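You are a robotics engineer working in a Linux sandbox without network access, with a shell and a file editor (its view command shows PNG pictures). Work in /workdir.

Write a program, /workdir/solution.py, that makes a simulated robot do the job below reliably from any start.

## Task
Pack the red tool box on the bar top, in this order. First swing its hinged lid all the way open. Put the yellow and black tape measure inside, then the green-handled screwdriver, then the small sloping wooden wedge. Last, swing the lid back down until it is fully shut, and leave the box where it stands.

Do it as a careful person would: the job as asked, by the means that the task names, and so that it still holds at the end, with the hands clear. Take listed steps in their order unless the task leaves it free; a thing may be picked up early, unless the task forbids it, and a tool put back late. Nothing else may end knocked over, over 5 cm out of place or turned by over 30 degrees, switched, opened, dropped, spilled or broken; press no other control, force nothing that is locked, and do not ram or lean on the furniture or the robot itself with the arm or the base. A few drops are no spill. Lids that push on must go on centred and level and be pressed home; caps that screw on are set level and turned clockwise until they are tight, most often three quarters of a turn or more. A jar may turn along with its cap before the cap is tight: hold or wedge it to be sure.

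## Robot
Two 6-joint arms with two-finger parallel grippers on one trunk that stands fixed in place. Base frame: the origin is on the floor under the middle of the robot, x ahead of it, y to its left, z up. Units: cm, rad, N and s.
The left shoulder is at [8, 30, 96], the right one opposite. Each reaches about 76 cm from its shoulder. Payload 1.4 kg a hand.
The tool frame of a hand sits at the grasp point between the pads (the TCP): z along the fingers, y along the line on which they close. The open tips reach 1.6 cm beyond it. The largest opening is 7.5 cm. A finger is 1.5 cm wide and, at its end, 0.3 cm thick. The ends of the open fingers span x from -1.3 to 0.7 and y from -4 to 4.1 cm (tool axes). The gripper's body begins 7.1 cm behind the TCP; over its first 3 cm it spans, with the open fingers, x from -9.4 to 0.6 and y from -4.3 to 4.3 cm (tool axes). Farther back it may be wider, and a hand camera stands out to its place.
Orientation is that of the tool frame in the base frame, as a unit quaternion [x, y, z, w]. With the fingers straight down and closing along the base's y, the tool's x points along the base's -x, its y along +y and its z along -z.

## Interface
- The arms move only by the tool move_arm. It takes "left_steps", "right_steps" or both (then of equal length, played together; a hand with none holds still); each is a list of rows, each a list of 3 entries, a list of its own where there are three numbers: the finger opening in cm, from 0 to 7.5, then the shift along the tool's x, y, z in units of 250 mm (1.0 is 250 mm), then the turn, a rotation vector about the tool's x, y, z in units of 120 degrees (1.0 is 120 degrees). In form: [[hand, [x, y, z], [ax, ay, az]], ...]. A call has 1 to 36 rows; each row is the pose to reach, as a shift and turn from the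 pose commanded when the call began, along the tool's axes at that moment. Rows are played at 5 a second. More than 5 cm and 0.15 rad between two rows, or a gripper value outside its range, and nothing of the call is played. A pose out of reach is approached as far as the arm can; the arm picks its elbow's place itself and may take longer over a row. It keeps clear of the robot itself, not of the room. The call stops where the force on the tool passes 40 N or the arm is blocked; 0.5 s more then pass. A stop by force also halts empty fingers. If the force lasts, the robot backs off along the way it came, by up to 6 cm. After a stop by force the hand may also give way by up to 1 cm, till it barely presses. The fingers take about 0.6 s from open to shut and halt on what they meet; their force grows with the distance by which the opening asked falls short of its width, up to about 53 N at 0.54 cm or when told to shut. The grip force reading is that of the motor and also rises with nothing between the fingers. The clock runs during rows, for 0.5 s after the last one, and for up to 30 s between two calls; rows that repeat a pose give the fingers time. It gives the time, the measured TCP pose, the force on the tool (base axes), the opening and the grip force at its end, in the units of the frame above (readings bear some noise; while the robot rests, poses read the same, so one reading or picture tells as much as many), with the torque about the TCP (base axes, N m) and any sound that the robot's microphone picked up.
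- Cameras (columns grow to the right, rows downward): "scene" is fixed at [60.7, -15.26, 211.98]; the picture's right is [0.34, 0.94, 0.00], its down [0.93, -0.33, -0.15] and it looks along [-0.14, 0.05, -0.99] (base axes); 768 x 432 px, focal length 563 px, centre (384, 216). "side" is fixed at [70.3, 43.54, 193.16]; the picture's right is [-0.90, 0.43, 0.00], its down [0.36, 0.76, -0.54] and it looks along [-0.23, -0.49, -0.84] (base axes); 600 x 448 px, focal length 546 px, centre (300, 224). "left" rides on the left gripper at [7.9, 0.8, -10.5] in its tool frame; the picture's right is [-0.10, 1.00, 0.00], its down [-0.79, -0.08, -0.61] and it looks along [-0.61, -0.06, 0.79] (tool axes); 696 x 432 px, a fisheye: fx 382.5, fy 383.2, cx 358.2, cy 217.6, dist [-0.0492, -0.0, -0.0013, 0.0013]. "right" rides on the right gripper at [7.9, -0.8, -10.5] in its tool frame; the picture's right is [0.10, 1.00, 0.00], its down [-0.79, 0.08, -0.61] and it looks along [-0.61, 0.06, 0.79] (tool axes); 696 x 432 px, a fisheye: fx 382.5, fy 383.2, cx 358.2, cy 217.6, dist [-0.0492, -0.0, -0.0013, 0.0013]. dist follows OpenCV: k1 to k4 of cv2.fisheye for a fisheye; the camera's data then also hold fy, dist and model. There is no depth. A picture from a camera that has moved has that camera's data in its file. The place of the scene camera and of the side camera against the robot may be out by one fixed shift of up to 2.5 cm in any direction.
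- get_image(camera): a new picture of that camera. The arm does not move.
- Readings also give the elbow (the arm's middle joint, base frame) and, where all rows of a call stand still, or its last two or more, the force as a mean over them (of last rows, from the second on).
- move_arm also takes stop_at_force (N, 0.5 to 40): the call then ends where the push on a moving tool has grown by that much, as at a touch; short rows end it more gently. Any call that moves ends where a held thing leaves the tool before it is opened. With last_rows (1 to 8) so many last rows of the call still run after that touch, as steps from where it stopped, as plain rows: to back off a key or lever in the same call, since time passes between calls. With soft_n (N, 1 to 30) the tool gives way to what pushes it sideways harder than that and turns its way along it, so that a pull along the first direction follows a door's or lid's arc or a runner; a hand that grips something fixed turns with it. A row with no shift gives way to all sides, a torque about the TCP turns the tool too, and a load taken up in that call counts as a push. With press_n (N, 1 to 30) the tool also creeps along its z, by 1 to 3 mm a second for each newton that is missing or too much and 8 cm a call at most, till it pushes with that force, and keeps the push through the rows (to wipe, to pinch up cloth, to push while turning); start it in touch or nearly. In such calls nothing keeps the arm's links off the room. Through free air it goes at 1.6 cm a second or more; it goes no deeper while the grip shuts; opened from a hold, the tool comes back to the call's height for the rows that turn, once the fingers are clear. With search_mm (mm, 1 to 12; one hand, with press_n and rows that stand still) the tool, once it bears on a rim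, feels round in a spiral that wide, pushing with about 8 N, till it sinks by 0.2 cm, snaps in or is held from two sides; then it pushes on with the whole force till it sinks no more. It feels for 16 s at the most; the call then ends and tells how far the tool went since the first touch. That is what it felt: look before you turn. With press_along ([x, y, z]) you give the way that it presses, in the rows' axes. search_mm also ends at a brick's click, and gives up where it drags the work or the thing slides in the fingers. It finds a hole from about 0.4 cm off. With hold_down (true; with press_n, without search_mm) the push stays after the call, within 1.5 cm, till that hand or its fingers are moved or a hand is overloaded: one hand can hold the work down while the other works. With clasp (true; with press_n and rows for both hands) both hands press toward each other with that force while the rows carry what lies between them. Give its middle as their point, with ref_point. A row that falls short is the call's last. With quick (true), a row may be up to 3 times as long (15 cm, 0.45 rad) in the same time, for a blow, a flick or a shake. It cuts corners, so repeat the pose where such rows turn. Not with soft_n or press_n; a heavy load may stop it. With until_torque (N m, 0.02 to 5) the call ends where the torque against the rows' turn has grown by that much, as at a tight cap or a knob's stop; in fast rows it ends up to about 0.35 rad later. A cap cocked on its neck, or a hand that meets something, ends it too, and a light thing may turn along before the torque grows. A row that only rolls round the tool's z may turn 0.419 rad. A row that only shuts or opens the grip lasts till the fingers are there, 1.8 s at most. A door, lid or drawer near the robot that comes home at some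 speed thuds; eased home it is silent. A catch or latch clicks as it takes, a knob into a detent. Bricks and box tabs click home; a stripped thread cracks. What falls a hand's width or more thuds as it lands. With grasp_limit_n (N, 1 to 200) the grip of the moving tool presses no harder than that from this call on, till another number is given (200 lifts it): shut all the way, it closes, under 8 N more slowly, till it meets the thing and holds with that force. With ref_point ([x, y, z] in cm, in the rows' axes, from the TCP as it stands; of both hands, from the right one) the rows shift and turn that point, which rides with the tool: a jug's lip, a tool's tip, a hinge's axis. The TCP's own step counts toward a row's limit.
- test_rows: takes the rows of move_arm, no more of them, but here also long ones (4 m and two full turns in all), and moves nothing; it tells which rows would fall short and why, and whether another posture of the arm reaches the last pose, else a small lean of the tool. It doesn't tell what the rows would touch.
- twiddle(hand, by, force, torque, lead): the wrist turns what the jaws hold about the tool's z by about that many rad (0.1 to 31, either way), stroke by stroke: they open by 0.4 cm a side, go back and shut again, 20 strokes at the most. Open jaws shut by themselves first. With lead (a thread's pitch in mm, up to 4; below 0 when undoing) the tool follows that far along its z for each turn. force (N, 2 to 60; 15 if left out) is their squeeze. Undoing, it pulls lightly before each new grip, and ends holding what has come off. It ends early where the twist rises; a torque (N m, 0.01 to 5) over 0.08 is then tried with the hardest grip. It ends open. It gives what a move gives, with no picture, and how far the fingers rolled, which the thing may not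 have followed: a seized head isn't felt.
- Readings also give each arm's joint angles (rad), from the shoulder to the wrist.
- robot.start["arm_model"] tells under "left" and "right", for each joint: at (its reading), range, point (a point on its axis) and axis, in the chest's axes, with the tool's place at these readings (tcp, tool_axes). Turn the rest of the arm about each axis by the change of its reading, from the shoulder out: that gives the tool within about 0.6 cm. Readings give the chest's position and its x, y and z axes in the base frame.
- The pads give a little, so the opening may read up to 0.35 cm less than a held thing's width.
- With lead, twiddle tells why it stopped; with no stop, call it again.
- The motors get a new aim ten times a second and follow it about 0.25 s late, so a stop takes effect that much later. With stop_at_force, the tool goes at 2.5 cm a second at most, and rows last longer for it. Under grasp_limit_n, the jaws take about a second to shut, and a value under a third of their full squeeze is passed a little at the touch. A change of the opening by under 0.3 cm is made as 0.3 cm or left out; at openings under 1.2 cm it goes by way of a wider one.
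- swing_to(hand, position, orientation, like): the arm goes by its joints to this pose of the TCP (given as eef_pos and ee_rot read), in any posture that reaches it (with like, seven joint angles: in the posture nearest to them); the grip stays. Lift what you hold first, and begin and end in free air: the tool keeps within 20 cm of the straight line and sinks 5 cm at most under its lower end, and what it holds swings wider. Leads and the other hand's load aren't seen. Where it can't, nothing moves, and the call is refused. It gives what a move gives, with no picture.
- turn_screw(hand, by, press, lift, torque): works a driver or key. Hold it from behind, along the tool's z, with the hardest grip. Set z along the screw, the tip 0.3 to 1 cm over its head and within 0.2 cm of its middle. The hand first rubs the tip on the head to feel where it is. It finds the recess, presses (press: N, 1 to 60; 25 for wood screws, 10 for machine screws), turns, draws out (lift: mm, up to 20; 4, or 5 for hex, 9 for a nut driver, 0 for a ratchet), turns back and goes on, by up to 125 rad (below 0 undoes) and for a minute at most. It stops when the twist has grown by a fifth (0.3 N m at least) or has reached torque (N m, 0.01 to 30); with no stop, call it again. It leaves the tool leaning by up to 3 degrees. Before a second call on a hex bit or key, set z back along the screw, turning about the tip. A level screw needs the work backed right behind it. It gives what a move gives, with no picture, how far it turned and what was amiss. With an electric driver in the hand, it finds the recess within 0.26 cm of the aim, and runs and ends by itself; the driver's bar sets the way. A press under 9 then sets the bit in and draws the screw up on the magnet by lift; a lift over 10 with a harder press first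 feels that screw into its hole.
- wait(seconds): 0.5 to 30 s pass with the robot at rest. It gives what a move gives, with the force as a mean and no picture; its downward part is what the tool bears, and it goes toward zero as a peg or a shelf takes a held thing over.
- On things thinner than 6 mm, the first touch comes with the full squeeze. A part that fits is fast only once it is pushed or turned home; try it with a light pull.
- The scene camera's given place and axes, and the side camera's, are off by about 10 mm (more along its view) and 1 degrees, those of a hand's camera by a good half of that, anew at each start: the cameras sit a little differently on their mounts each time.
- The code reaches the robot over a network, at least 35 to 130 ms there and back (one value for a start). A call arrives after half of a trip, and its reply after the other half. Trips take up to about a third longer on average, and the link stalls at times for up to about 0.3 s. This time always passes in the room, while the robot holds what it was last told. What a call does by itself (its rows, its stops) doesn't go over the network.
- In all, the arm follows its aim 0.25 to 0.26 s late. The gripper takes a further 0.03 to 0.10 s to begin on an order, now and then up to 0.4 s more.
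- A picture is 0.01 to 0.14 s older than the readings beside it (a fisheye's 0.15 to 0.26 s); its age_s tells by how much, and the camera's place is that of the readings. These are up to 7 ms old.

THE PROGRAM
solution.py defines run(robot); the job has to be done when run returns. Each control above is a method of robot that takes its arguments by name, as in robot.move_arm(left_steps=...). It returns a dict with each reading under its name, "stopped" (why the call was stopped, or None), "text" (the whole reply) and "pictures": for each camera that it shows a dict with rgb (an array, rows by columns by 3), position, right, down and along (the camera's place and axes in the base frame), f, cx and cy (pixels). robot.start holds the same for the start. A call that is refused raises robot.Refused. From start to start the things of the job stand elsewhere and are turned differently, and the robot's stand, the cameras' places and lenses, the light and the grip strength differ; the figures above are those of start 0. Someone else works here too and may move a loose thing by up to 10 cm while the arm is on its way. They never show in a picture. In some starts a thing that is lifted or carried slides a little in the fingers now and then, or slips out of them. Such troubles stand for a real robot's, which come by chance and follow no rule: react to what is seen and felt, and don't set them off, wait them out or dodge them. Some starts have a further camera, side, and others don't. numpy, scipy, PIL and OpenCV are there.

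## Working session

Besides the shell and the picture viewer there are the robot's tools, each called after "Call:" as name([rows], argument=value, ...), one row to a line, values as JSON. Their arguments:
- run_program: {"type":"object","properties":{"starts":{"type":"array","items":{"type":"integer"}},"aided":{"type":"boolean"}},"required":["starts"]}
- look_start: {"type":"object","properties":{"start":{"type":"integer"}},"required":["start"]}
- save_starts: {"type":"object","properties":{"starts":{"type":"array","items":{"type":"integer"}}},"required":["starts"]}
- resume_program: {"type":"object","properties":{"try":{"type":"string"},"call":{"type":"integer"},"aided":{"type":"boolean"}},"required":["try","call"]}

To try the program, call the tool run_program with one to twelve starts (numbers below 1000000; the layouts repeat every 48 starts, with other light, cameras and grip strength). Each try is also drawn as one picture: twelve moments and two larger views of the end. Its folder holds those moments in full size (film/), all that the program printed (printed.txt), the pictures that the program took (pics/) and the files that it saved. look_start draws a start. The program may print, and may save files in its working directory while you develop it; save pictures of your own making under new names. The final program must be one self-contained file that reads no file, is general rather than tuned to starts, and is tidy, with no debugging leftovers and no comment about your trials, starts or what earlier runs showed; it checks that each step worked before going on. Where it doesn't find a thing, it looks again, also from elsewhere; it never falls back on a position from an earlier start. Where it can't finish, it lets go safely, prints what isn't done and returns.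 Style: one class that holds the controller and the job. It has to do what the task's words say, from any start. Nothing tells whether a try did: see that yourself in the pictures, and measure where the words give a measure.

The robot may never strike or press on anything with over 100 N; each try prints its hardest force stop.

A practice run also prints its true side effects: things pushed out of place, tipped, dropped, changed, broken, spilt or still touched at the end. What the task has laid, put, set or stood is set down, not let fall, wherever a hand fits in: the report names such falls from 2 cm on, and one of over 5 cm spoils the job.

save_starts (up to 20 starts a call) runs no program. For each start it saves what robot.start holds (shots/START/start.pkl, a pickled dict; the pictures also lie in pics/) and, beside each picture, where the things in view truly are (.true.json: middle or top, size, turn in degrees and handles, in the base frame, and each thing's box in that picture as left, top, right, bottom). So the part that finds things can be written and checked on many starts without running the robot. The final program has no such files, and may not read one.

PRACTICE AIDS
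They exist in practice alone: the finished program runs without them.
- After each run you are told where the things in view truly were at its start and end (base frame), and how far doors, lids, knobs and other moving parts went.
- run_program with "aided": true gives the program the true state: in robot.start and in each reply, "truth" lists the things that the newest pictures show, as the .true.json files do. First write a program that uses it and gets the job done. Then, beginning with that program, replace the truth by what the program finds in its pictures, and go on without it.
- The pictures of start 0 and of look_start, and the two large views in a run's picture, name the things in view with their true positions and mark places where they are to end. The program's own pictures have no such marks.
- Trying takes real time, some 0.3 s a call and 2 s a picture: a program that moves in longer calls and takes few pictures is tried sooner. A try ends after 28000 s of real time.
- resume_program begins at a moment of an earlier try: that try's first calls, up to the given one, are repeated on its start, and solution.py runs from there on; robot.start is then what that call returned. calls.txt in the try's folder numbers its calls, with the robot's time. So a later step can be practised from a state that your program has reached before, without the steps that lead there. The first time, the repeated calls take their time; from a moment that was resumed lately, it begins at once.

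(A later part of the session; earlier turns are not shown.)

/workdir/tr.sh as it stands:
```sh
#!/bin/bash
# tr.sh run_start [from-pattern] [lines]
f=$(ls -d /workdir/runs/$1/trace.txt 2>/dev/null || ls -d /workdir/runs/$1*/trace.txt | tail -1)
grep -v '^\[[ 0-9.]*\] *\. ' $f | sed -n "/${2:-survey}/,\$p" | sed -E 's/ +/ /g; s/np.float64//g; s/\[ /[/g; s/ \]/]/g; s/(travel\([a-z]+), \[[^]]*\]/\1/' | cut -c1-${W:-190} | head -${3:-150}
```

Call:
run_program(starts=[196801,198591,200374,202153,203931,205709,207501,209278,211034,212798,214598,216376])

```text
start 196801: the program ran to its end; ended at 485 s after 192 calls; force stops 0; side effects: none; picture: runs/030_start196801/film.png
truly, at the start (base frame, cm): tool box lid middle [62.9, 1.9, 106.2], turned to -0.0 degrees (shut 0.0, open 105.0); tape measure middle [58.8, 28.7, 91.7], turned -101.0 degrees; tool box middle [63.0, 1.8, 95.6], turned -150.0 degrees; cross head screwdriver middle [55.5, -27.8, 90.8], turned -24.0 degrees; pine wedge middle [48.4, 18.0, 92.0], turned 30.0 degrees; cooler door lock middle [40.1, -22.0, 85.1], turned to 0.0 degrees (shut 90.0, open 0.0); tape measure lock middle [59.1, 23.9, 91.7], slid to 0.0 (shut 0.0, open 1.3); mixer bottle middle [58.0, -17.0, 70.4], turned -50.0 degrees; dishwasher start button middle [40.0, 68.0, 81.9], slid to -0.0 (shut 0.0, open 0.2); drink can middle [62.9, -25.3, 65.4], turned -90.0 degrees; cooler can door middle [42.2, -21.4, 49.4], turned to 0.0 degrees (shut 0.0, open 100.0)
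truly, at the end (base frame, cm): tool box lid middle [62.9, 1.9, 106.2], turned to -0.0 degrees (shut 0.0, open 105.0); tape measure middle [67.6, 2.8, 92.1], turned -180.0 degrees; tool box middle [63.0, 1.8, 95.6], turned -150.0 degrees; cross head screwdriver middle [63.3, -6.4, 91.2], turned 29.0 degrees; pine wedge middle [56.9, -3.1, 92.4], turned 38.0 degrees; cooler door lock middle [40.1, -22.0, 85.1], turned to 0.0 degrees (shut 90.0, open 0.0)
truly, parts that move: tool box lid turns from 0 (shut) to 105 (open) degrees: -0 at the start, -0 to 105 on the way, -0 at the end; cooler door lock turns from 90 (shut) to 0 (open) degrees: 0 at the start, 0 to 0 on the way, 0 at the end; tape measure lock slides from 0 (shut) to 13 (open) mm: 0 at the start, 0 to 0 on the way, 0 at the end; dishwasher start button slides from 0 (shut) to 2 (open) mm: -0 at the start, -0 to -0 on the way, -0 at the end; cooler can door turns from 0 (shut) to 100 (open) degrees: 0 at the start, 0 to 0 on the way, 0 at the end; tape hook slides from 0 (shut) to 600 (open) mm: -0 at the start, -0 to -0 on the way, -0 at the end; cooler top wine rack slides from 0 (shut) to 300 (open) mm: 0 at the start, 0 to 0 on the way, 0 at the end; cooler fourth wine rack slides from 0 (shut) to 300 (open) mm: 0 at the start, 0 to 0 on the way, 0 at the end
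Done: the box is packed and shut.
calls 192 clock 485 cpu 125

start 198591: the program ran to its end; ended at 643 s after 244 calls; force stops 0; side effects: none; picture: runs/030_start198591/film.png
truly, at the start (base frame, cm): tool box lid middle [67.9, -4.7, 106.2], turned to -0.0 degrees (shut 0.0, open 105.0); tape measure middle [63.7, 34.3, 91.7], turned -108.0 degrees; tool box middle [68.0, -4.8, 95.6], turned -150.0 degrees; cross head screwdriver middle [73.5, -38.4, 90.8], turned 11.0 degrees; pine wedge middle [53.4, 11.5, 92.0], turned 30.0 degrees; cooler door lock middle [45.1, -27.0, 85.1], turned to 0.0 degrees (shut 90.0, open 0.0); tape measure lock middle [63.4, 29.5, 91.7], slid to 0.0 (shut 0.0, open 1.3); mixer bottle middle [63.0, -22.0, 70.4], turned -50.0 degrees; dishwasher start button middle [45.0, 63.0, 81.9], slid to -0.0 (shut 0.0, open 0.2); cooler can door middle [47.2, -26.4, 49.4], turned to 0.0 degrees (shut 0.0, open 100.0); cancel button middle [45.0, 72.5, 81.5], slid to -0.0 (shut 0.0, open 0.2)
truly, at the end (base frame, cm): tool box lid middle [68.1, -4.8, 106.2], turned to -0.0 degrees (shut 0.0, open 105.0); tape measure middle [69.1, -8.3, 92.1], turned -177.0 degrees; tool box middle [68.1, -4.9, 95.6], turned -150.0 degrees; cross head screwdriver middle [60.8, -1.5, 91.2], turned 24.0 degrees; pine wedge middle [60.1, -11.5, 92.4], turned -46.0 degrees; cooler door lock middle [45.1, -27.0, 85.1], turned to 0.0 degrees (shut 90.0, open 0.0); dishwasher start button middle [45.0, 63.0, 81.9], slid to -0.0 (shut 0.0, open 0.2)
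truly, parts that move: tool box lid turns from 0 (shut) to 105 (open) degrees: -0 at the start, -0 to 105 on the way, -0 at the end; cooler door lock turns from 90 (shut) to 0 (open) degrees: 0 at the start, 0 to 0 on the way, 0 at the end; tape measure lock slides from 0 (shut) to 13 (open) mm: 0 at the start, 0 to 0 on the way, 0 at the end; dishwasher start button slides from 0 (shut) to 2 (open) mm: -0 at the start, -0 to -0 on the way, -0 at the end; cooler can door turns from 0 (shut) to 100 (open) degrees: 0 at the start, 0 to 0 on the way, 0 at the end; cancel button slides from 0 (shut) to 2 (open) mm: -0 at the start, -0 to -0 on the way, -0 at the end; tape hook slides from 0 (shut) to 600 (open) mm: -0 at the start, -0 to -0 on the way, -0 at the end; cooler top wine rack slides from 0 (shut) to 300 (open) mm: 0 at the start, 0 to 0 on the way, 0 at the end
Done: the box is packed and shut.
calls 244 clock 643 cpu 186

start 200374: the program ran to its end; ended at 627 s after 238 calls; force stops 0; side effects: none; picture: runs/030_start200374/film.png
truly, at the start (base frame, cm): tool box lid middle [62.9, -1.9, 106.2], turned to -0.0 degrees (shut 0.0, open 105.0); tape measure middle [55.5, 35.3, 91.7], turned -94.0 degrees; tool box middle [63.0, -2.0, 95.6], turned -150.0 degrees; cross head screwdriver middle [50.6, -36.9, 90.8], turned -84.0 degrees; pine wedge middle [48.4, 14.3, 92.0], turned 30.0 degrees; cooler door lock middle [40.1, -22.0, 85.1], turned to 0.0 degrees (shut 90.0, open 0.0); tape hook middle [51.7, 31.3, 91.7], slid to -0.0 (shut 0.0, open 60.0); tape measure lock middle [56.3, 30.6, 91.7], slid to 0.0 (shut 0.0, open 1.3); mixer bottle middle [58.0, -17.0, 70.4], turned -50.0 degrees; drink can middle [62.9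, -25.3, 65.4], turned -90.0 degrees; dishwasher start button middle [40.0, 68.0, 81.9], slid to -0.0 (shut 0.0, open 0.2); cooler can door middle [42.2, -21.4, 49.4], turned to 0.0 degrees (shut 0.0, open 100.0)
truly, at the end (base frame, cm): tool box lid middle [63.1, -2.1, 106.2], turned to -0.0 degrees (shut 0.0, open 105.0); tape measure middle [62.6, -5.5, 92.1], turned 174.0 degrees; tool box middle [63.2, -2.2, 95.6], turned -150.0 degrees; cross head screwdriver middle [59.9, -12.5, 91.2], turned 27.0 degrees; pine wedge middle [54.6, -5.2, 92.4], turned 105.0 degrees; cooler door lock middle [40.1, -22.0, 85.1], turned to 0.0 degrees (shut 90.0, open 0.0)
truly, parts that move: tool box lid turns from 0 (shut) to 105 (open) degrees: -0 at the start, -0 to 105 on the way, -0 at the end; cooler door lock turns from 90 (shut) to 0 (open) degrees: 0 at the start, 0 to 0 on the way, 0 at the end; tape hook slides from 0 (shut) to 600 (open) mm: -0 at the start, -0 to -0 on the way, -0 at the end; tape measure lock slides from 0 (shut) to 13 (open) mm: 0 at the start, 0 to 0 on the way, 0 at the end; dishwasher start button slides from 0 (shut) to 2 (open) mm: -0 at the start, -0 to -0 on the way, -0 at the end; cooler can door turns from 0 (shut) to 100 (open) degrees: 0 at the start, 0 to 0 on the way, 0 at the end; cooler top wine rack slides from 0 (shut) to 300 (open) mm: 0 at the start, 0 to 0 on the way, 0 at the end; cooler fourth wine rack slides from 0 (shut) to 300 (open) mm: 0 at the start, 0 to 0 on the way, 0 at the end
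Done: the box is packed and shut.
calls 238 clock 627 cpu 189

start 202153: the program ran to its end; ended at 609 s after 222 calls; force stops 0; side effects: none; picture: runs/030_start202153/film.png
truly, at the start (base frame, cm): tool box lid middle [67.9, -9.2, 106.2], turned to -0.0 degrees (shut 0.0, open 105.0); tape measure middle [55.0, 26.4, 91.7], turned -85.0 degrees; tool box middle [68.0, -9.3, 95.6], turned -150.0 degrees; cross head screwdriver middle [55.2, -41.0, 90.8], turned -27.0 degrees; pine wedge middle [53.4, 7.0, 92.0], turned 30.0 degrees; tape hook middle [51.9, 21.8, 91.7], slid to -0.0 (shut 0.0, open 60.0); dishwasher start button middle [45.0, 43.0, 81.9], slid to -0.0 (shut 0.0, open 0.2); tape measure lock middle [56.6, 21.9, 91.7], slid to 0.0 (shut 0.0, open 1.3); cooler door lock middle [45.1, -47.0, 85.1], turned to 0.0 degrees (shut 90.0, open 0.0); cancel button middle [45.0, 52.5, 81.5], slid to -0.0 (shut 0.0, open 0.2); rinse program button middle [45.0, 57.4, 81.5], slid to -0.0 (shut 0.0, open 0.2); rapid program button middle [45.0, 59.8, 81.5], slid to -0.0 (shut 0.0, open 0.2); glass program button middle [45.0, 62.2, 81.5], slid to -0.0 (shut 0.0, open 0.2); eco program button middle [45.0, 64.5, 81.5], slid to -0.0 (shut 0.0, open 0.2); normal program button middle [45.0, 66.9, 81.5], slid to -0.0 (shut 0.0, open 0.2); mixer bottle middle [63.0, -42.0, 70.4], turned -50.0 degrees
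truly, at the end (base frame, cm): tool box lid middle [68.0, -9.3, 106.2], turned to -0.0 degrees (shut 0.0, open 105.0); tape measure middle [68.3, -13.1, 92.1], turned 7.0 degrees; tool box middle [68.1, -9.4, 95.6], turned -150.0 degrees; cross head screwdriver middle [71.0, -2.3, 91.2], turned 19.0 degrees; pine wedge middle [61.1, -16.4, 92.4], turned -62.0 degrees; cooler door lock middle [45.1, -47.0, 85.1], turned to 0.0 degrees (shut 90.0, open 0.0); dishwasher start button middle [45.0, 43.0, 81.9], slid to -0.0 (shut 0.0, open 0.2); cancel button middle [45.0, 52.5, 81.5], slid to -0.0 (shut 0.0, open 0.2); rinse program button middle [45.0, 57.4, 81.5], slid to -0.0 (shut 0.0, open 0.2); rapid program button middle [45.0, 59.8, 81.5], slid to -0.0 (shut 0.0, open 0.2); glass program button middle [45.0, 62.2, 81.5], slid to -0.0 (shut 0.0, open 0.2)
truly, parts that move: tool box lid turns from 0 (shut) to 105 (open) degrees: -0 at the start, -0 to 105 on the way, -0 at the end; tape hook slides from 0 (shut) to 600 (open) mm: -0 at the start, -0 to -0 on the way, -0 at the end; dishwasher start button slides from 0 (shut) to 2 (open) mm: -0 at the start, -0 to -0 on the way, -0 at the end; tape measure lock slides from 0 (shut) to 13 (open) mm: 0 at the start, 0 to 0 on the way, 0 at the end; cooler door lock turns from 90 (shut) to 0 (open) degrees: 0 at the start, 0 to 0 on the way, 0 at the end; cancel button slides from 0 (shut) to 2 (open) mm: -0 at the start, -0 to -0 on the way, -0 at the end; rinse program button slides from 0 (shut) to 2 (open) mm: -0 at the start, -0 to -0 on the way, -0 at the end; rapid program button slides from 0 (shut) to 2 (open) mm: -0 at the start, -0 to -0 on the way, -0 at the end
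Done: the box is packed and shut.
calls 222 clock 609 cpu 170

start 203931: the program ran to its end; ended at 565 s after 206 calls; force stops 0; side effects: none; picture: runs/030_start203931/film.png
truly, at the start (base frame, cm): tool box lid middle [62.9, -3.8, 106.2], turned to -0.0 degrees (shut 0.0, open 105.0); tape measure middle [66.6, 30.2, 91.7], turned -105.0 degrees; tool box middle [63.0, -3.9, 95.6], turned -150.0 degrees; cross head screwdriver middle [60.0, -34.3, 90.8], turned 44.0 degrees; pine wedge middle [48.4, 12.3, 92.0], turned 30.0 degrees; cooler door lock middle [40.1, -27.0, 85.1], turned to 0.0 degrees (shut 90.0, open 0.0); tape hook middle [62.1, 26.9, 91.7], slid to -0.0 (shut 0.0, open 60.0); mixer bottle middle [58.0, -22.0, 70.4], turned -50.0 degrees; dishwasher start button middle [40.0, 63.0, 81.9], slid to -0.0 (shut 0.0, open 0.2); tape measure lock middle [66.6, 25.4, 91.7], slid to 0.0 (shut 0.0, open 1.3); drink can middle [62.9, -30.3, 65.4], turned -90.0 degrees; cooler can door middle [42.2, -26.4, 49.4], turned to 0.0 degrees (shut 0.0, open 100.0); beer bottle middle [61.1, 12.2, 64.9], turned -90.0 degrees
truly, at the end (base frame, cm): tool box lid middle [63.0, -3.9, 106.2], turned to -0.0 degrees (shut 0.0, open 105.0); tape measure middle [64.5, -3.5, 92.1], turned -171.0 degrees; tool box middle [63.0, -3.9, 95.6], turned -150.0 degrees; cross head screwdriver middle [60.0, -12.3, 91.2], turned 31.0 degrees; pine wedge middle [54.0, -6.3, 92.4], turned 107.0 degrees; cooler door lock middle [40.1, -27.0, 85.1], turned to 0.0 degrees (shut 90.0, open 0.0)
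truly, parts that move: tool box lid turns from 0 (shut) to 105 (open) degrees: -0 at the start, -0 to 105 on the way, -0 at the end; cooler door lock turns from 90 (shut) to 0 (open) degrees: 0 at the start, 0 to 0 on the way, 0 at the end; tape hook slides from 0 (shut) to 600 (open) mm: -0 at the start, -0 to -0 on the way, -0 at the end; dishwasher start button slides from 0 (shut) to 2 (open) mm: -0 at the start, -0 to -0 on the way, -0 at the end; tape measure lock slides from 0 (shut) to 13 (open) mm: 0 at the start, 0 to 0 on the way, 0 at the end; cooler can door turns from 0 (shut) to 100 (open) degrees: 0 at the start, 0 to 0 on the way, 0 at the end; cooler top wine rack slides from 0 (shut) to 300 (open) mm: 0 at the start, 0 to 0 on the way, 0 at the end; cooler fourth wine rack slides from 0 (shut) to 300 (open) mm: 0 at the start, 0 to 0 on the way, 0 at the end
Done: the box is packed and shut.
calls 206 clock 565 cpu 172

start 205709: the program ran to its end; ended at 501 s after 192 calls; force stops 0; side effects: none; picture: runs/030_start205709/film.png
truly, at the start (base frame, cm): tool box lid middle [62.9, -2.1, 106.2], turned to -0.0 degrees (shut 0.0, open 105.0); tape measure middle [63.5, 34.7, 91.7], turned 121.0 degrees; tool box middle [63.0, -2.2, 95.6], turned -150.0 degrees; cross head screwdriver middle [45.2, -44.2, 90.8], turned -103.0 degrees; pine wedge middle [48.4, 14.1, 92.0], turned 30.0 degrees; cooler door lock middle [40.1, -22.0, 85.1], turned to 0.0 degrees (shut 90.0, open 0.0); tape measure lock middle [60.1, 38.0, 91.7], slid to 0.0 (shut 0.0, open 1.3); tape hook middle [64.3, 40.2, 91.7], slid to -0.0 (shut 0.0, open 60.0); mixer bottle middle [58.0, -17.0, 70.4], turned -50.0 degrees; drink can middle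 [62.9, -25.3, 65.4], turned -90.0 degrees; dishwasher start button middle [40.0, 68.0, 81.9], slid to -0.0 (shut 0.0, open 0.2); cooler can door middle [42.2, -21.4, 49.4], turned to 0.0 degrees (shut 0.0, open 100.0)
truly, at the end (base frame, cm): tool box lid middle [63.0, -2.2, 106.2], turned to -0.0 degrees (shut 0.0, open 105.0); tape measure middle [66.7, -1.4, 92.1], turned 176.0 degrees; tool box middle [63.0, -2.2, 95.6], turned -150.0 degrees; cross head screwdriver middle [57.0, -8.0, 91.2], turned -179.0 degrees; pine wedge middle [57.1, -2.2, 92.4], turned 67.0 degrees; cooler door lock middle [40.1, -22.0, 85.1], turned to 0.0 degrees (shut 90.0, open 0.0)
truly, parts that move: tool box lid turns from 0 (shut) to 105 (open) degrees: -0 at the start, -0 to 105 on the way, -0 at the end; cooler door lock turns from 90 (shut) to 0 (open) degrees: 0 at the start, 0 to 0 on the way, 0 at the end; tape measure lock slides from 0 (shut) to 13 (open) mm: 0 at the start, 0 to 0 on the way, 0 at the end; tape hook slides from 0 (shut) to 600 (open) mm: -0 at the start, -0 to -0 on the way, -0 at the end; dishwasher start button slides from 0 (shut) to 2 (open) mm: -0 at the start, -0 to -0 on the way, -0 at the end; cooler can door turns from 0 (shut) to 100 (open) degrees: 0 at the start, 0 to 0 on the way, 0 at the end; cooler top wine rack slides from 0 (shut) to 300 (open) mm: 0 at the start, 0 to 0 on the way, 0 at the end; half driven screw slides from 0 (shut) to 16 (open) mm: 9.6 at the start, 9.6 to 9.6 on the way, 9.6 at the end
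Done: the box is packed and shut.
calls 192 clock 501 cpu 137

start 207501: the program ran to its end; ended at 719 s after 260 calls; force stops 0; side effects: none; picture: runs/030_start207501/film.png
truly, at the start (base frame, cm): tool box lid middle [67.9, -3.5, 106.2], turned to -0.0 degrees (shut 0.0, open 105.0); tape measure middle [58.7, 29.5, 91.7], turned 109.0 degrees; tool box middle [68.0, -3.6, 95.6], turned -150.0 degrees; cross head screwdriver middle [60.3, -42.1, 90.8], turned -124.0 degrees; pine wedge middle [53.4, 12.7, 92.0], turned 30.0 degrees; dishwasher start button middle [45.0, 43.0, 81.9], slid to -0.0 (shut 0.0, open 0.2); tape measure lock middle [56.0, 33.5, 91.7], slid to 0.0 (shut 0.0, open 1.3); cooler door lock middle [45.1, -47.0, 85.1], turned to 0.0 degrees (shut 90.0, open 0.0); cancel button middle [45.0, 52.5, 81.5], slid to -0.0 (shut 0.0, open 0.2); rinse program button middle [45.0, 57.4, 81.5], slid to -0.0 (shut 0.0, open 0.2); rapid program button middle [45.0, 59.8, 81.5], slid to -0.0 (shut 0.0, open 0.2); glass program button middle [45.0, 62.2, 81.5], slid to -0.0 (shut 0.0, open 0.2); eco program button middle [45.0, 64.5, 81.5], slid to -0.0 (shut 0.0, open 0.2); normal program button middle [45.0, 66.9, 81.5], slid to -0.0 (shut 0.0, open 0.2); heavy program button middle [45.0, 69.2, 81.5], slid to -0.0 (shut 0.0, open 0.2); cooler top wine rack middle [74.4, -17.2, 71.0], slid to 0.0 (shut 0.0, open 30.0)
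truly, at the end (base frame, cm): tool box lid middle [68.0, -3.6, 106.2], turned to -0.0 degrees (shut 0.0, open 105.0); tape measure middle [64.3, -1.5, 92.1], turned -124.0 degrees; tool box middle [68.1, -3.7, 95.7], turned -150.0 degrees; cross head screwdriver middle [63.4, -8.0, 91.2], turned 170.0 degrees; pine wedge middle [60.6, -11.5, 92.4], turned -31.0 degrees; cooler door lock middle [45.1, -47.0, 85.1], turned to 0.0 degrees (shut 90.0, open 0.0); dishwasher start button middle [45.0, 43.0, 81.9], slid to -0.0 (shut 0.0, open 0.2); cancel button middle [45.0, 52.5, 81.5], slid to -0.0 (shut 0.0, open 0.2); rinse program button middle [45.0, 57.4, 81.5], slid to -0.0 (shut 0.0, open 0.2); rapid program button middle [45.0, 59.8, 81.5], slid to -0.0 (shut 0.0, open 0.2); glass program button middle [45.0, 62.2, 81.5], slid to -0.0 (shut 0.0, open 0.2); eco program button middle [45.0, 64.5, 81.5], slid to -0.0 (shut 0.0, open 0.2)
truly, parts that move: tool box lid turns from 0 (shut) to 105 (open) degrees: -0 at the start, -0 to 105 on the way, -0 at the end; dishwasher start button slides from 0 (shut) to 2 (open) mm: -0 at the start, -0 to -0 on the way, -0 at the end; tape measure lock slides from 0 (shut) to 13 (open) mm: 0 at the start, 0 to 0 on the way, 0 at the end; cooler door lock turns from 90 (shut) to 0 (open) degrees: 0 at the start, 0 to 0 on the way, 0 at the end; cancel button slides from 0 (shut) to 2 (open) mm: -0 at the start, -0 to -0 on the way, -0 at the end; rinse program button slides from 0 (shut) to 2 (open) mm: -0 at the start, -0 to -0 on the way, -0 at the end; rapid program button slides from 0 (shut) to 2 (open) mm: -0 at the start, -0 to -0 on the way, -0 at the end; glass program button slides from 0 (shut) to 2 (open)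 mm: -0 at the start, -0 to -0 on the way, -0 at the end
Done: the box is packed and shut.
calls 260 clock 719 cpu 232

start 209278: the program ran to its end; ended at 786 s after 298 calls; force stops 0; side effects: none; picture: runs/030_start209278/film.png
truly, at the start (base frame, cm): tool box lid middle [67.9, -9.7, 106.2], turned to -0.0 degrees (shut 0.0, open 105.0); tape measure middle [56.5, 28.5, 91.7], turned 101.0 degrees; tool box middle [68.0, -9.8, 95.6], turned -150.0 degrees; cross head screwdriver middle [56.3, -39.4, 90.8], turned -175.0 degrees; pine wedge middle [53.4, 6.5, 92.0], turned 30.0 degrees; dishwasher start button middle [45.0, 43.0, 81.9], slid to -0.0 (shut 0.0, open 0.2); cooler door lock middle [45.1, -47.0, 85.1], turned to 0.0 degrees (shut 90.0, open 0.0); tape hook middle [59.1, 33.4, 91.7], slid to -0.0 (shut 0.0, open 60.0); cancel button middle [45.0, 52.5, 81.5], slid to -0.0 (shut 0.0, open 0.2); rinse program button middle [45.0, 57.4, 81.5], slid to -0.0 (shut 0.0, open 0.2); rapid program button middle [45.0, 59.8, 81.5], slid to -0.0 (shut 0.0, open 0.2); mixer bottle middle [63.0, -42.0, 70.4], turned -50.0 degrees; glass program button middle [45.0, 62.2, 81.5], slid to -0.0 (shut 0.0, open 0.2); eco program button middle [45.0, 64.5, 81.5], slid to -0.0 (shut 0.0, open 0.2); normal program button middle [45.0, 66.9, 81.5], slid to -0.0 (shut 0.0, open 0.2); heavy program button middle [45.0, 69.2, 81.5], slid to -0.0 (shut 0.0, open 0.2)
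truly, at the end (base frame, cm): tool box lid middle [68.0, -9.8, 106.2], turned to -0.0 degrees (shut 0.0, open 105.0); tape measure middle [68.9, -13.2, 92.1], turned -171.0 degrees; tool box middle [68.1, -9.9, 95.6], turned -150.0 degrees; cross head screwdriver middle [59.9, -9.2, 91.2], turned -146.0 degrees; pine wedge middle [59.9, -16.9, 92.4], turned -58.0 degrees; cooler door lock middle [45.1, -47.0, 85.1], turned to 0.0 degrees (shut 90.0, open 0.0); dishwasher start button middle [45.0, 43.0, 81.9], slid to -0.0 (shut 0.0, open 0.2); cancel button middle [45.0, 52.5, 81.5], slid to -0.0 (shut 0.0, open 0.2); rinse program button middle [45.0, 57.4, 81.5], slid to -0.0 (shut 0.0, open 0.2); rapid program button middle [45.0, 59.8, 81.5], slid to -0.0 (shut 0.0, open 0.2); glass program button middle [45.0, 62.2, 81.5], slid to -0.0 (shut 0.0, open 0.2); tape measure lock middle [64.4, -15.1, 92.1], slid to 0.0 (shut 0.0, open 1.3)
truly, parts that move: tool box lid turns from 0 (shut) to 105 (open) degrees: -0 at the start, -0 to 105 on the way, -0 at the end; dishwasher start button slides from 0 (shut) to 2 (open) mm: -0 at the start, -0 to -0 on the way, -0 at the end; cooler door lock turns from 90 (shut) to 0 (open) degrees: 0 at the start, 0 to 0 on the way, 0 at the end; tape hook slides from 0 (shut) to 600 (open) mm: -0 at the start, -0 to -0 on the way, -0 at the end; cancel button slides from 0 (shut) to 2 (open) mm: -0 at the start, -0 to -0 on the way, -0 at the end; rinse program button slides from 0 (shut) to 2 (open) mm: -0 at the start, -0 to -0 on the way, -0 at the end; rapid program button slides from 0 (shut) to 2 (open) mm: -0 at the start, -0 to -0 on the way, -0 at the end; glass program button slides from 0 (shut) to 2 (open) mm: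 -0 at the start, -0 to -0 on the way, -0 at the end
Done: the box is packed and shut.
calls 298 clock 786 cpu 276

start 211034: the program ran to its end; ended at 551 s after 218 calls; force stops 0; side effects: screwdriver was dropped, not set down; cross head screwdriver was let fall 19 cm into its place; picture: runs/030_start211034/film.png
truly, at the start (base frame, cm): tool box lid middle [67.9, -8.1, 106.2], turned to -0.0 degrees (shut 0.0, open 105.0); tape measure middle [51.2, 31.4, 91.7], turned -107.0 degrees; tool box middle [68.0, -8.2, 95.6], turned -150.0 degrees; cross head screwdriver middle [75.7, -38.2, 90.8], turned -33.0 degrees; pine wedge middle [53.4, 8.1, 92.0], turned 30.0 degrees; dishwasher start button middle [45.0, 33.0, 81.9], slid to -0.0 (shut 0.0, open 0.2); tape hook middle [46.5, 28.3, 91.7], slid to -0.0 (shut 0.0, open 60.0); rapid program button middle [45.0, 49.8, 81.5], slid to -0.0 (shut 0.0, open 0.2); glass program button middle [45.0, 52.2, 81.5], slid to -0.0 (shut 0.0, open 0.2); cooler door lock middle [45.1, -57.0, 85.1], turned to 0.0 degrees (shut 90.0, open 0.0); eco program button middle [45.0, 54.5, 81.5], slid to -0.0 (shut 0.0, open 0.2); normal program button middle [45.0, 56.8, 81.5], slid to -0.0 (shut 0.0, open 0.2); heavy program button middle [45.0, 59.2, 81.5], slid to -0.0 (shut 0.0, open 0.2); cooler top wine rack middle [74.4, -27.2, 71.0], slid to 0.0 (shut 0.0, open 30.0); cooler wine door middle [47.2, -25.8, 49.4], turned to 0.0 degrees (shut 0.0, open 100.0); beer bottle middle [66.1, -29.8, 55.7], turned -90.0 degrees
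truly, at the end (base frame, cm): tool box lid middle [68.2, -8.4, 106.6], turned to 2.1 degrees (shut 0.0, open 105.0); tape measure middle [57.5, -16.9, 92.1], turned -150.0 degrees; tool box middle [68.2, -8.3, 95.6], turned -150.0 degrees; cross head screwdriver middle [73.8, 4.5, 96.9], turned 31.0 degrees; pine wedge middle [64.0, -8.6, 92.4], turned 15.0 degrees; dishwasher start button middle [45.0, 33.0, 81.9], slid to -0.0 (shut 0.0, open 0.2); cancel button middle [45.0, 42.5, 81.5], slid to -0.0 (shut 0.0, open 0.2); tape hook middle [52.0, -16.0, 92.1], slid to -0.0 (shut 0.0, open 60.0); rinse program button middle [45.0, 47.5, 81.5], slid to -0.0 (shut 0.0, open 0.2); rapid program button middle [45.0, 49.8, 81.5], slid to -0.0 (shut 0.0, open 0.2); glass program button middle [45.0, 52.2, 81.5], slid to -0.0 (shut 0.0, open 0.2); cooler door lock middle [45.1, -57.0, 85.1], turned to 0.0 degrees (shut 90.0, open 0.0); eco program button middle [45.0, 54.5, 81.5], slid to -0.0 (shut 0.0, open 0.2); normal program button middle [45.0, 56.8, 81.5], slid to -0.0 (shut 0.0, open 0.2); heavy program button middle [45.0, 59.2, 81.5], slid to -0.0 (shut 0.0, open 0.2)
truly, parts that move: tool box lid turns from 0 (shut) to 105 (open) degrees: -0 at the start, -0 to 105 on the way, 2.1 at the end; dishwasher start button slides from 0 (shut) to 2 (open) mm: -0 at the start, -0 to -0 on the way, -0 at the end; tape hook slides from 0 (shut) to 600 (open) mm: -0 at the start, -0 to -0 on the way, -0 at the end; rapid program button slides from 0 (shut) to 2 (open) mm: -0 at the start, -0 to -0 on the way, -0 at the end; glass program button slides from 0 (shut) to 2 (open) mm: -0 at the start, -0 to -0 on the way, -0 at the end; cooler door lock turns from 90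 (shut) to 0 (open) degrees: 0 at the start, 0 to 0 on the way, 0 at the end; eco program button slides from 0 (shut) to 2 (open) mm: -0 at the start, -0 to -0 on the way, -0 at the end; normal program button slides from 0 (shut) to 2 (open) mm: -0 at the start, -0 to -0 on the way, -0 at the end
Done: the box is packed and shut.
calls 218 clock 551 cpu 156

start 212798: the program ran to its end; ended at 588 s after 234 calls; force stops 0; side effects: none; picture: runs/030_start212798/film.png
truly, at the start (base frame, cm): tool box lid middle [67.9, -9.8, 106.2], turned to -0.0 degrees (shut 0.0, open 105.0); tape measure middle [52.0, 28.7, 91.7], turned -176.0 degrees; tool box middle [68.0, -9.9, 95.6], turned -150.0 degrees; cross head screwdriver middle [54.6, -44.6, 90.8], turned 164.0 degrees; pine wedge middle [53.4, 6.4, 92.0], turned 30.0 degrees; tape hook middle [47.4, 31.9, 91.7], slid to -0.0 (shut 0.0, open 60.0); cooler door lock middle [45.1, -47.0, 85.1], turned to 0.0 degrees (shut 90.0, open 0.0); cancel button middle [45.0, 52.5, 81.5], slid to -0.0 (shut 0.0, open 0.2); rinse program button middle [45.0, 57.4, 81.5], slid to -0.0 (shut 0.0, open 0.2); rapid program button middle [45.0, 59.8, 81.5], slid to -0.0 (shut 0.0, open 0.2); glass program button middle [45.0, 62.2, 81.5], slid to -0.0 (shut 0.0, open 0.2); eco program button middle [45.0, 64.5, 81.5], slid to -0.0 (shut 0.0, open 0.2); normal program button middle [45.0, 66.9, 81.5], slid to -0.0 (shut 0.0, open 0.2); cooler top wine rack middle [74.4, -17.2, 71.0], slid to 0.0 (shut 0.0, open 30.0); heavy program button middle [45.0, 69.2, 81.5], slid to -0.0 (shut 0.0, open 0.2); cooler wine door middle [47.2, -15.8, 49.4], turned to 0.0 degrees (shut 0.0, open 100.0)
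truly, at the end (base frame, cm): tool box lid middle [68.2, -10.0, 106.2], turned to -0.0 degrees (shut 0.0, open 105.0); tape measure middle [67.7, -8.1, 92.1], turned -137.0 degrees; tool box middle [68.2, -10.1, 95.6], turned -151.0 degrees; cross head screwdriver middle [60.9, -13.9, 91.2], turned 165.0 degrees; pine wedge middle [59.9, -17.7, 92.4], turned -33.0 degrees; cooler door lock middle [45.1, -47.0, 85.1], turned to 0.0 degrees (shut 90.0, open 0.0); dishwasher start button middle [45.0, 43.0, 81.9], slid to -0.0 (shut 0.0, open 0.2); cancel button middle [45.0, 52.5, 81.5], slid to -0.0 (shut 0.0, open 0.2); rinse program button middle [45.0, 57.4, 81.5], slid to -0.0 (shut 0.0, open 0.2); rapid program button middle [45.0, 59.8, 81.5], slid to -0.0 (shut 0.0, open 0.2); glass program button middle [45.0, 62.2, 81.5], slid to -0.0 (shut 0.0, open 0.2)
truly, parts that move: tool box lid turns from 0 (shut) to 105 (open) degrees: -0 at the start, -0 to 105 on the way, -0 at the end; tape hook slides from 0 (shut) to 600 (open) mm: -0 at the start, -0 to -0 on the way, -0 at the end; cooler door lock turns from 90 (shut) to 0 (open) degrees: 0 at the start, 0 to 0 on the way, 0 at the end; cancel button slides from 0 (shut) to 2 (open) mm: -0 at the start, -0 to -0 on the way, -0 at the end; rinse program button slides from 0 (shut) to 2 (open) mm: -0 at the start, -0 to -0 on the way, -0 at the end; rapid program button slides from 0 (shut) to 2 (open) mm: -0 at the start, -0 to -0 on the way, -0 at the end; glass program button slides from 0 (shut) to 2 (open) mm: -0 at the start, -0 to -0 on the way, -0 at the end; eco program button slides from 0 (shut) to 2 (open) mm: -0 at the start, -0 to -0 on the way, -0 at the end
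Done: the box is packed and shut.
calls 234 clock 588 cpu 167

start 214598: the program ran to its end; ended at 587 s after 238 calls; force stops 0; side effects: none; picture: runs/030_start214598/film.png
truly, at the start (base frame, cm): tool box lid middle [67.9, -11.5, 106.2], turned to -0.0 degrees (shut 0.0, open 105.0); tape measure middle [54.5, 22.7, 91.7], turned -151.0 degrees; tool box middle [68.0, -11.6, 95.6], turned -150.0 degrees; cross head screwdriver middle [57.9, -41.3, 90.8], turned -34.0 degrees; pine wedge middle [53.4, 4.6, 92.0], turned 30.0 degrees; tape hook middle [49.0, 23.7, 91.7], slid to -0.0 (shut 0.0, open 60.0); tape measure lock middle [51.0, 19.5, 91.7], slid to 0.0 (shut 0.0, open 1.3); cooler door lock middle [45.1, -37.0, 85.1], turned to 0.0 degrees (shut 90.0, open 0.0); dishwasher start button middle [45.0, 53.0, 81.9], slid to -0.0 (shut 0.0, open 0.2); cancel button middle [45.0, 62.5, 81.5], slid to -0.0 (shut 0.0, open 0.2); mixer bottle middle [63.0, -32.0, 70.4], turned -50.0 degrees; rinse program button middle [45.0, 67.4, 81.5], slid to -0.0 (shut 0.0, open 0.2); rapid program button middle [45.0, 69.8, 81.5], slid to -0.0 (shut 0.0, open 0.2); cooler can door middle [47.2, -36.4, 49.4], turned to 0.0 degrees (shut 0.0, open 100.0); glass program button middle [45.0, 72.2, 81.5], slid to -0.0 (shut 0.0, open 0.2)
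truly, at the end (base frame, cm): tool box lid middle [68.2, -11.7, 106.2], turned to -0.0 degrees (shut 0.0, open 105.0); tape measure middle [68.2, -14.7, 92.1], turned -172.0 degrees; tool box middle [68.2, -11.8, 95.6], turned -150.0 degrees; cross head screwdriver middle [66.1, -20.9, 91.2], turned 23.0 degrees; pine wedge middle [59.8, -14.2, 92.4], turned 92.0 degrees; cooler door lock middle [45.1, -37.0, 85.1], turned to 0.0 degrees (shut 90.0, open 0.0); dishwasher start button middle [45.0, 53.0, 81.9], slid to -0.0 (shut 0.0, open 0.2); cancel button middle [45.0, 62.5, 81.5], slid to -0.0 (shut 0.0, open 0.2)
truly, parts that move: tool box lid turns from 0 (shut) to 105 (open) degrees: -0 at the start, -0 to 105 on the way, -0 at the end; tape hook slides from 0 (shut) to 600 (open) mm: -0 at the start, -0 to -0 on the way, -0 at the end; tape measure lock slides from 0 (shut) to 13 (open) mm: 0 at the start, 0 to 0 on the way, 0 at the end; cooler door lock turns from 90 (shut) to 0 (open) degrees: 0 at the start, 0 to 0 on the way, 0 at the end; dishwasher start button slides from 0 (shut) to 2 (open) mm: -0 at the start, -0 to -0 on the way, -0 at the end; cancel button slides from 0 (shut) to 2 (open) mm: -0 at the start, -0 to -0 on the way, -0 at the end; rinse program button slides from 0 (shut) to 2 (open) mm: -0 at the start, -0 to -0 on the way, -0 at the end; rapid program button slides from 0 (shut) to 2 (open) mm: -0 at the start, -0 to -0 on the way, -0 at the end
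Done: the box is packed and shut.
calls 238 clock 587 cpu 164

start 216376: the program ran to its end; ended at 486 s after 194 calls; force stops 0; side effects: none; picture: runs/030_start216376/film.png
truly, at the start (base frame, cm): tool box lid middle [62.9, 17.9, 106.2], turned to -0.0 degrees (shut 0.0, open 105.0); tape measure middle [47.9, 55.9, 91.7], turned 169.0 degrees; tool box middle [63.0, 17.8, 95.6], turned -150.0 degrees; cross head screwdriver middle [68.0, -15.4, 90.8], turned -8.0 degrees; pine wedge middle [48.4, 34.1, 92.0], turned 30.0 degrees; cooler door lock middle [40.1, -27.0, 85.1], turned to 0.0 degrees (shut 90.0, open 0.0); tape measure lock middle [43.1, 55.6, 91.7], slid to 0.0 (shut 0.0, open 1.3); tape hook middle [44.3, 60.2, 91.7], slid to -0.0 (shut 0.0, open 60.0); mixer bottle middle [58.0, -22.0, 70.4], turned -50.0 degrees; dishwasher start button middle [40.0, 63.0, 81.9], slid to -0.0 (shut 0.0, open 0.2); drink can middle [62.9, -30.3, 65.4], turned -90.0 degrees; cooler can door middle [42.2, -26.4, 49.4], turned to 0.0 degrees (shut 0.0, open 100.0); cancel button middle [40.0, 72.5, 81.5], slid to -0.0 (shut 0.0, open 0.2); beer bottle middle [61.1, 12.2, 64.9], turned -90.0 degrees
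truly, at the end (base frame, cm): tool box lid middle [62.9, 17.9, 106.2], turned to -0.0 degrees (shut 0.0, open 105.0); tape measure middle [66.8, 17.1, 92.1], turned 175.0 degrees; tool box middle [63.0, 17.8, 95.6], turned -150.0 degrees; cross head screwdriver middle [55.8, 18.6, 91.2], turned -142.0 degrees; pine wedge middle [58.0, 12.6, 92.4], turned -12.0 degrees; cooler door lock middle [40.1, -27.0, 85.1], turned to 0.0 degrees (shut 90.0, open 0.0)
truly, parts that move: tool box lid turns from 0 (shut) to 105 (open) degrees: -0 at the start, -0 to 105 on the way, -0 at the end; cooler door lock turns from 90 (shut) to 0 (open) degrees: 0 at the start, 0 to 0 on the way, 0 at the end; tape measure lock slides from 0 (shut) to 13 (open) mm: 0 at the start, 0 to 0 on the way, 0 at the end; tape hook slides from 0 (shut) to 600 (open) mm: -0 at the start, -0 to -0 on the way, -0 at the end; dishwasher start button slides from 0 (shut) to 2 (open) mm: -0 at the start, -0 to -0 on the way, -0 at the end; cooler can door turns from 0 (shut) to 100 (open) degrees: 0 at the start, 0 to 0 on the way, 0 at the end; cancel button slides from 0 (shut) to 2 (open) mm: -0 at the start, -0 to -0 on the way, -0 at the end; cooler top wine rack slides from 0 (shut) to 300 (open) mm: 0 at the start, 0 to 0 on the way, 0 at the end
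Done: the box is packed and shut.
calls 194 clock 486 cpu 121
```

```bash
cd /workdir && ./tr.sh 030_start211034 'pack(screw' 75; ./dg.py 030 | sed -E 's/H[0-9]+\([^)]*\)/H/g; s/(H )+/H /g' | cut -c1-300
```

```text
[131 305.8] > pack(screwdriver)
[131 305.8] > locate(screwdriver)
[132 305.8] picture 33 right
[132 305.8] = sight(view, screwdriver) -> True <[73.23 -36.99 90.05] z[0. 0. 1.]> yaw -34 
[132 305.8] < locate -> None <[73.23 -36.99 90.05] z[0. 0. 1.]> yaw -34 
[132 305.8] > plan(screwdriver, [])
[132 305.8] = landings(left, screwdriver, arr(22, 4, 4), 3.90, 5) -> n=110 [26.42 27. 27.06] (4s cpu)
[132 305.8] = landings(right, screwdriver, arr(22, 4, 4), 3.90, 5) -> n=110 [0.41 0.63 0.77] (3s cpu)
[132 305.8] < plan -> move(right direct cost 7.1) (12s cpu)
[132 305.8] = landings(left, wedge, arr(20, 4, 4), 4.90, 6) -> n=120 [30.37 30.74 31.86] (3s cpu)
[132 305.8] = landings(right, wedge, arr(20, 4, 4), 4.90, 6) -> n=120 [1.13 1.85 1.78] (4s cpu)
[132 305.8] > pick(right, screwdriver, n=1 [4.05])
[133 334.2] = grip(right, 4.90) -> None miss [-0.4 -0.11 0.07 0. -0. 0.] w 4.90 
[134 340.1] = travel(right) -> True miss [0.22 -0.14 0.21 0. 0.01 0.01] w 4.90 (2s cpu)
[135 340.1] picture 34 right
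[135 340.1] = sight(view, screwdriver) -> True <[71.81 -36.8 90.95] z[0.01 -0. 1.]> yaw -32 
[135 340.1] = confirm(right, screwdriver) -> True 
[136 342.3] = slide(right, <[65.34 -36.8 95.15] z[0.72 0.2 -0.67]>) -> True miss [-0.03 -0.01 -0.02 -0. -0. -0.] w 4.90 
[136 342.3] = settle(right, [0.25, 0.3, 0.25], 8) -> True miss [-0.03 -0.01 -0.02 -0. -0. -0.] w 4.90 
[137 342.3] picture 35 right
[137 342.3] = sight(view, screwdriver) -> True <[71.86 -36.68 90.84] z[0. -0. 1.]> yaw -32 
[137 342.3] = confirm(right, screwdriver) -> True 
[138 344.7] = slide(right, <[67.18 -36.18 93.36] z[0.72 0.2 -0.67]>, 0.90) -> True miss [0.3 -0.1 0.03 0. 0.01 0.] w 4.90 
[139 346.5] = slide(right, <[68.58 -35.8 92.06] z[0.72 0.2 -0.67]>, 0.90) -> True miss [-0.01 0.13 0.12 0. -0. -0.] w 4.90 
[139 346.5] = settle(right, [0.4, 1, 0.2], 2) -> True miss [-0.01 0.13 0.12 0. -0. -0.] w 4.90 
[140 348.4] = grip(right, 0) -> None miss [0.72 -0.18 0.21 0.01 0.02 0.] w 0.00 
[140 348.4] > release(right, 4.90)
[142 351.6] = grip(right, 4.90) -> None miss [-0.05 0. 0.03 0. -0. -0.01] w 4.90 
[142 351.6] < release -> None 
[143 353.9] = slide(right, <[63.93 -37.07 96.36] z[0.72 0.2 -0.67]>) -> True miss [-0.49 0.15 -0.23 -0.01 -0.01 -0.01] w 4.90 
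[143 353.9] < pick -> False (3s cpu)
[143 353.9] > locate(screwdriver)
[144 353.9] picture 36 right
[144 353.9] = sight(view, screwdriver) -> True <[73.37 -33.41 91.15] z[0. 0. 1.]> yaw -22 
[144 353.9] < locate -> None <[73.37 -33.41 91.15] z[0. 0. 1.]> yaw -22 
[144 353.9] > plan(screwdriver, [])
[144 353.9] = landings(left, screwdriver, arr(22, 4, 4), 3.90, 5) -> n=110 [26.23 27.31 27.33] (3s cpu)
[144 353.9] = landings(right, screwdriver, arr(22, 4, 4), 3.90, 5) -> n=110 [0.45 0.54 0.73] (3s cpu)
[144 353.9] < plan -> move(right direct cost 6.7) (7s cpu)
[144 353.9] = landings(left, wedge, arr(20, 4, 4), 4.90, 6) -> n=120 [29.64 29.28 28.47] (3s cpu)
[144 353.9] = landings(right, wedge, arr(20, 4, 4), 4.90, 6) -> n=120 [1.15 1.17 1.36] (3s cpu)
[144 353.9] > pick(right, screwdriver, n=1 [4.35])
[145 369.4] = grip(right, 4.90) -> None miss [-0.5 0.13 -0.18 -0.01 -0.01 -0.01] w 4.90 
[146 371.3] = travel(right) -> True miss [0.59 -0.44 0.88 -0. 0.01 0.] w 4.90 
[147 371.3] picture 37 right
[147 371.3] = sight(view, screwdriver) -> True <[73.45 -33.35 90.8] z[0. -0. 1.]> yaw -23 
[147 371.3] = confirm(right, screwdriver) -> True 
[148 373.4] = slide(right, <[66.96 -35.04 94.89] z[0.73 0.33 -0.59]>) -> True miss [-0.05 -0.08 0.06 -0. -0. 0.] w 4.90 
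[148 373.4] = settle(right, [0.25, 0.3, 0.25], 8) -> True miss [-0.05 -0.08 0.06 -0. -0. 0.] w 4.90 
[149 373.4] picture 38 right
[149 373.4] = sight(view, screwdriver) -> True <[73.27 -32.97 91.07] z[0.01 -0. 1.]> yaw -21 
[149 373.4] = confirm(right, screwdriver) -> True 
[150 375.6] = slide(right, <[68.65 -33.99 93.7] z[0.72 0.36 -0.6]>, 0.90) -> True miss [0.06 -0.05 0.01 0. 0. 0.] w 4.90 
[151 377.4] = slide(right, <[70.44 -33.11 92.23] z[0.72 0.36 -0.6]>, 0.90) -> True miss [0.03 -0.16 0.05 0.01 0. 0.] w 4.90 
[151 377.4] = settle(right, [0.4, 1, 0.2], 2) -> True miss [0.03 -0.16 0.05 0.01 0. 0.] w 4.90 
[152 379.1] = grip(right, 0) -> None miss [0.51 -0.32 0.02 0.01 0.02 0.] w 2.48 
[153 382.5] = rise(right, 5, [0, 0, 0.9]) -> True 
[153 382.5] = holds(right) -> True w 2.48 s0.00 in_hand [-0.95 3.13 -2.24] 
[153 382.5] < pick -> True 
[153 382.5] > put(right, 3.90, None, <function Packer.foresight.<locals>.rate at 0x7fd2e2ee0a40>)
[153 382.5] = landings(right, screwdriver, arr(1, 4, 4), 3.90, 24, None, <function Packer.foresight.<locals>.rate at 0x7fd2e2ee0a40>) -> n=24 [0.45 0.46 0.46] (3s cpu)
[154 397.9] !! move_arm stopped in row 32 (right hand): the held thing left the tool; the commanded pose is now the measured one ['heard: thud', 'stopped in row 32 (right hand): the held thi
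[155 398.7] = restart(right) -> None 
[155 398.7] = travel(right, 3) -> False miss [0. -0. -0. 0. -0. 0.] w 0.00 (4s cpu)
[155 398.7] = holds(right) -> False w 0.00 s0.00 in_hand [-0.95 3.13 -2.24] 
[155 398.7] = holds(right) -> False w 0.00 s0.00 in_hand [-0.95 3.13 -2.24] 
[155 398.7] = holds(right) -> False w 0.00 s0.00 in_hand [-0.95 3.13 -2.24] 
[155 398.7] > release(right, 7.50)
[157 401.8] = grip(right, 7.50) -> None miss [-0. 0. -0. -0. 0. 0.] w 7.49 
[157 401.8] < release -> None 
[157 401.8] < put -> True (8s cpu)
[157 401.8] > locate(screwdriver)
[158 401.8] picture 39 right
[158 401.8] = sight(view, screwdriver) -> False <[68.77 -11.3 112.89] z[-0.15 -0.39 0.91]> yaw 25 
[158 401.8] = shows_inside(view, screwdriver) -> False 
030_start196801 open: a2.33 a-0.07 
  tape: +21 Ldrag0[-8.88 10.3 ]6.3 +22 +23 Ldirect2.1 +24 +25 +26 H -27 -28 -29 in 
  scre: +30 Rdirect3.1 +31 +32 H -33 -34 -35 +36 
  wedg: +37 Ldirect3.3 +38 +39 H -40 -41 -42 +43 
  shut: a0.04 a0.67 !!['heard: click']
030_start198591 open: a-0.44 
  tape: +21 Ldrag90[-9.09 3.57]12.2 +22 +23 Lstage6.6 +24 +25 +26 F:pick +27 Lstage8.5 +28 +29 H +30 Rdirect2.9 +31 +32 +33 +34 H -35 -36 -37 -38 in 
  scre: +39 Rdirect5.6 +40 +41 H -42 -43 -44 -45 +46 
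  wedg: +47 Rstage7.4 +48 +49 H +50 Rdirect2.5 +51 +52 H +53 
  shut: a0.23 a0.71 !!['heard: click']
030_start200374 open: a0.32 
  tape: +21 Ldrag0[-7.81 7.44]8.5 +22 +23 Ldirect4.7 +24 +25 +26 +27 H -28 -29 -30 +31 
  scre: +32 Rstage8.2 +33 +34 H +35 Rdirect4.8 +36 +37 H -38 -39 -40 +41 
  wedg: +42 Rstage5.6 +43 +44 H -45 +46 Rdirect1.9 +47 +48 H +49 
  shut: a0.39 a0.55 !!['heard: click']
030_start202153 open: a-0.35 
  tape: +21 Ldrag0[-4.05 -6.22]9.6 +22 +23 Lstage5.5 +24 +25 +26 H +27 Rdirect3.0 +28 +29 +30 H -31 -32 -33 -34 in 
  scre: +35 Rdirect7.3 +36 +37 H -38 -39 -40 +41 
  wedg: +42 Rstage5.7 +43 +44 H +45 Rdirect2.3 +46 +47 H +48 
  shut: a0.19 a0.83 !!['heard: click']
030_start203931 open: a0.20 
  tape: +21 Ldrag90[-11.98 8.62]11.4 +22 +23 Ldirect3.9 +24 +25 +26 +27 +28 H -29 in 
  scre: +30 Rdirect2.8 +31 +32 H !!["right hand out of reach, approached as far as the arm can: row 1 (ro -33 -34 -35 +36 
  wedg: +37 Rstage4.4 +38 +39 H -40 +41 Rdirect1.5 +42 +43 H +44 
  shut: a0.19 a0.47 !!['heard: click']
030_start205709 open: a0.03 
  tape: +21 Ldrag0[-6.31 -3.34]7.9 +22 +23 Ldirect3.8 +24 +25 H -26 in 
  scre: +27 Rdirect1.8 +28 +29 H -30 -31 -32 -33 in 
  wedg: +34 Rdirect3.0 +35 +36 H -37 -38 -39 -40 +41 
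  shut: a0.57 a0.60 !!['heard: click']
030_start207501 open: a-0.47 
  tape: +21 Ldrag0[-6.75 -3.74]9.9 +22 +23 Lstage14.5 +24 +25 +26 H +27 Ldrag0[-0.79 0.39]9.7 +28 +29 Rstage11.1 +30 +31 H +32 Rdirect2.6 +33 +34 H -35 -36 -37 -38 in 
  scre: +39 Rdirect4.7 +40 +41 H -42 -43 -44 +45 
  wedg: +46 Rstage7.3 +47 +48 H +49 Rdirect6.8 +50 +51 H -52 in 
  shut: a0.10 a0.76 !!['heard: click']
030_start209278 open: a-0.61 
  tape: +21 Ldrag0[-5.81 -6.69]9.8 +22 +23 Lstage5.8 +24 +25 +26 H +27 Rdirect3.0 +28 +29 +30 F:pick +31 Rdirect4.9 +32 +33 +34 +35 F:slide F:pick +36 Rstage5.3 +37 +38 +39 H +40 Rdirect1.6 +41 +42 H -43 -44 -45 -46 -47 in 
  scre: +48 Rdirect5.7 +49 +50 H -51 -52 -53 -54 +55 
  wedg: -56 -57 +58 Ldrag0[-1.07 -0.75]12.3 -59 -60 F:confirm -61 +62 Rstage5.6 +63 +64 H +65 Rdirect2.6 +66 +67 H +68 
  shut: a0.63 a0.54 !!['heard: click']
030_start211034 open: a-0.66 
  tape: +21 Lstage4.7 +22 +23 +24 H +25 Rdirect2.2 +26 +27 +28 H -29 -30 -31 -32 in 
  scre: +33 Rdirect7.1 +34 +35 F:pick +36 Rdirect6.7 +37 +38 H !!stopped in row 32 (right hand): the held thing left the tool; the comm F:travel H -39 -40 in 
  wedg: +41 Rdirect2.5 +42 +43 H -44 -45 -46 +47 
  shut: a0.48 a0.74
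030_start212798 open: a-0.43 
  tape: +21 Lstage4.2 +22 +23 F:pick +24 Lstage6.3 +25 +26 +27 +28 H +29 Rdirect2.2 +30 +31 +32 H -33 -34 -35 -36 in 
  scre: -37 -38 -39 -40 +41 Rdirect2.8 +42 +43 H -44 -45 -46 +47 
  wedg: +48 Rstage5.4 +49 +50 H +51 Rdirect2.7 +52 +53 H -54 in 
  shut: a0.61 a0.78 !!['heard: click']
030_start214598 open: a-1.13 
  tape: -21 -22 +23 Lstage4.1 +24 +25 +26 H +27 Rdirect2.2 +28 +29 +30 +31 +32 H -33 -34 -35 -36 in 
  scre: +37 Rdirect5.3 +38 +39 H -40 -41 -42 +43 
  wedg: +44 Rstage6.0 +45 +46 H +47 Rdirect3.7 +48 +49 H +50 
  shut: a0.50 a0.74 !!['heard: click']
030_start216376 open: a0.20 
  tape: +21 Ldirect0.5 +22 +23 H -24 -25 -26 -27 -28 in 
  scre: +29 Rstage5.2 +30 +31 H +32 Ldirect1.9 +33 +34 H -35 -36 -37 -38 +39 
  wedg: +40 Ldirect2.2 +41 +42 H -43 -44 -45 -46 +47 
  shut: a0.21 a0.63 !!['heard: click']
```

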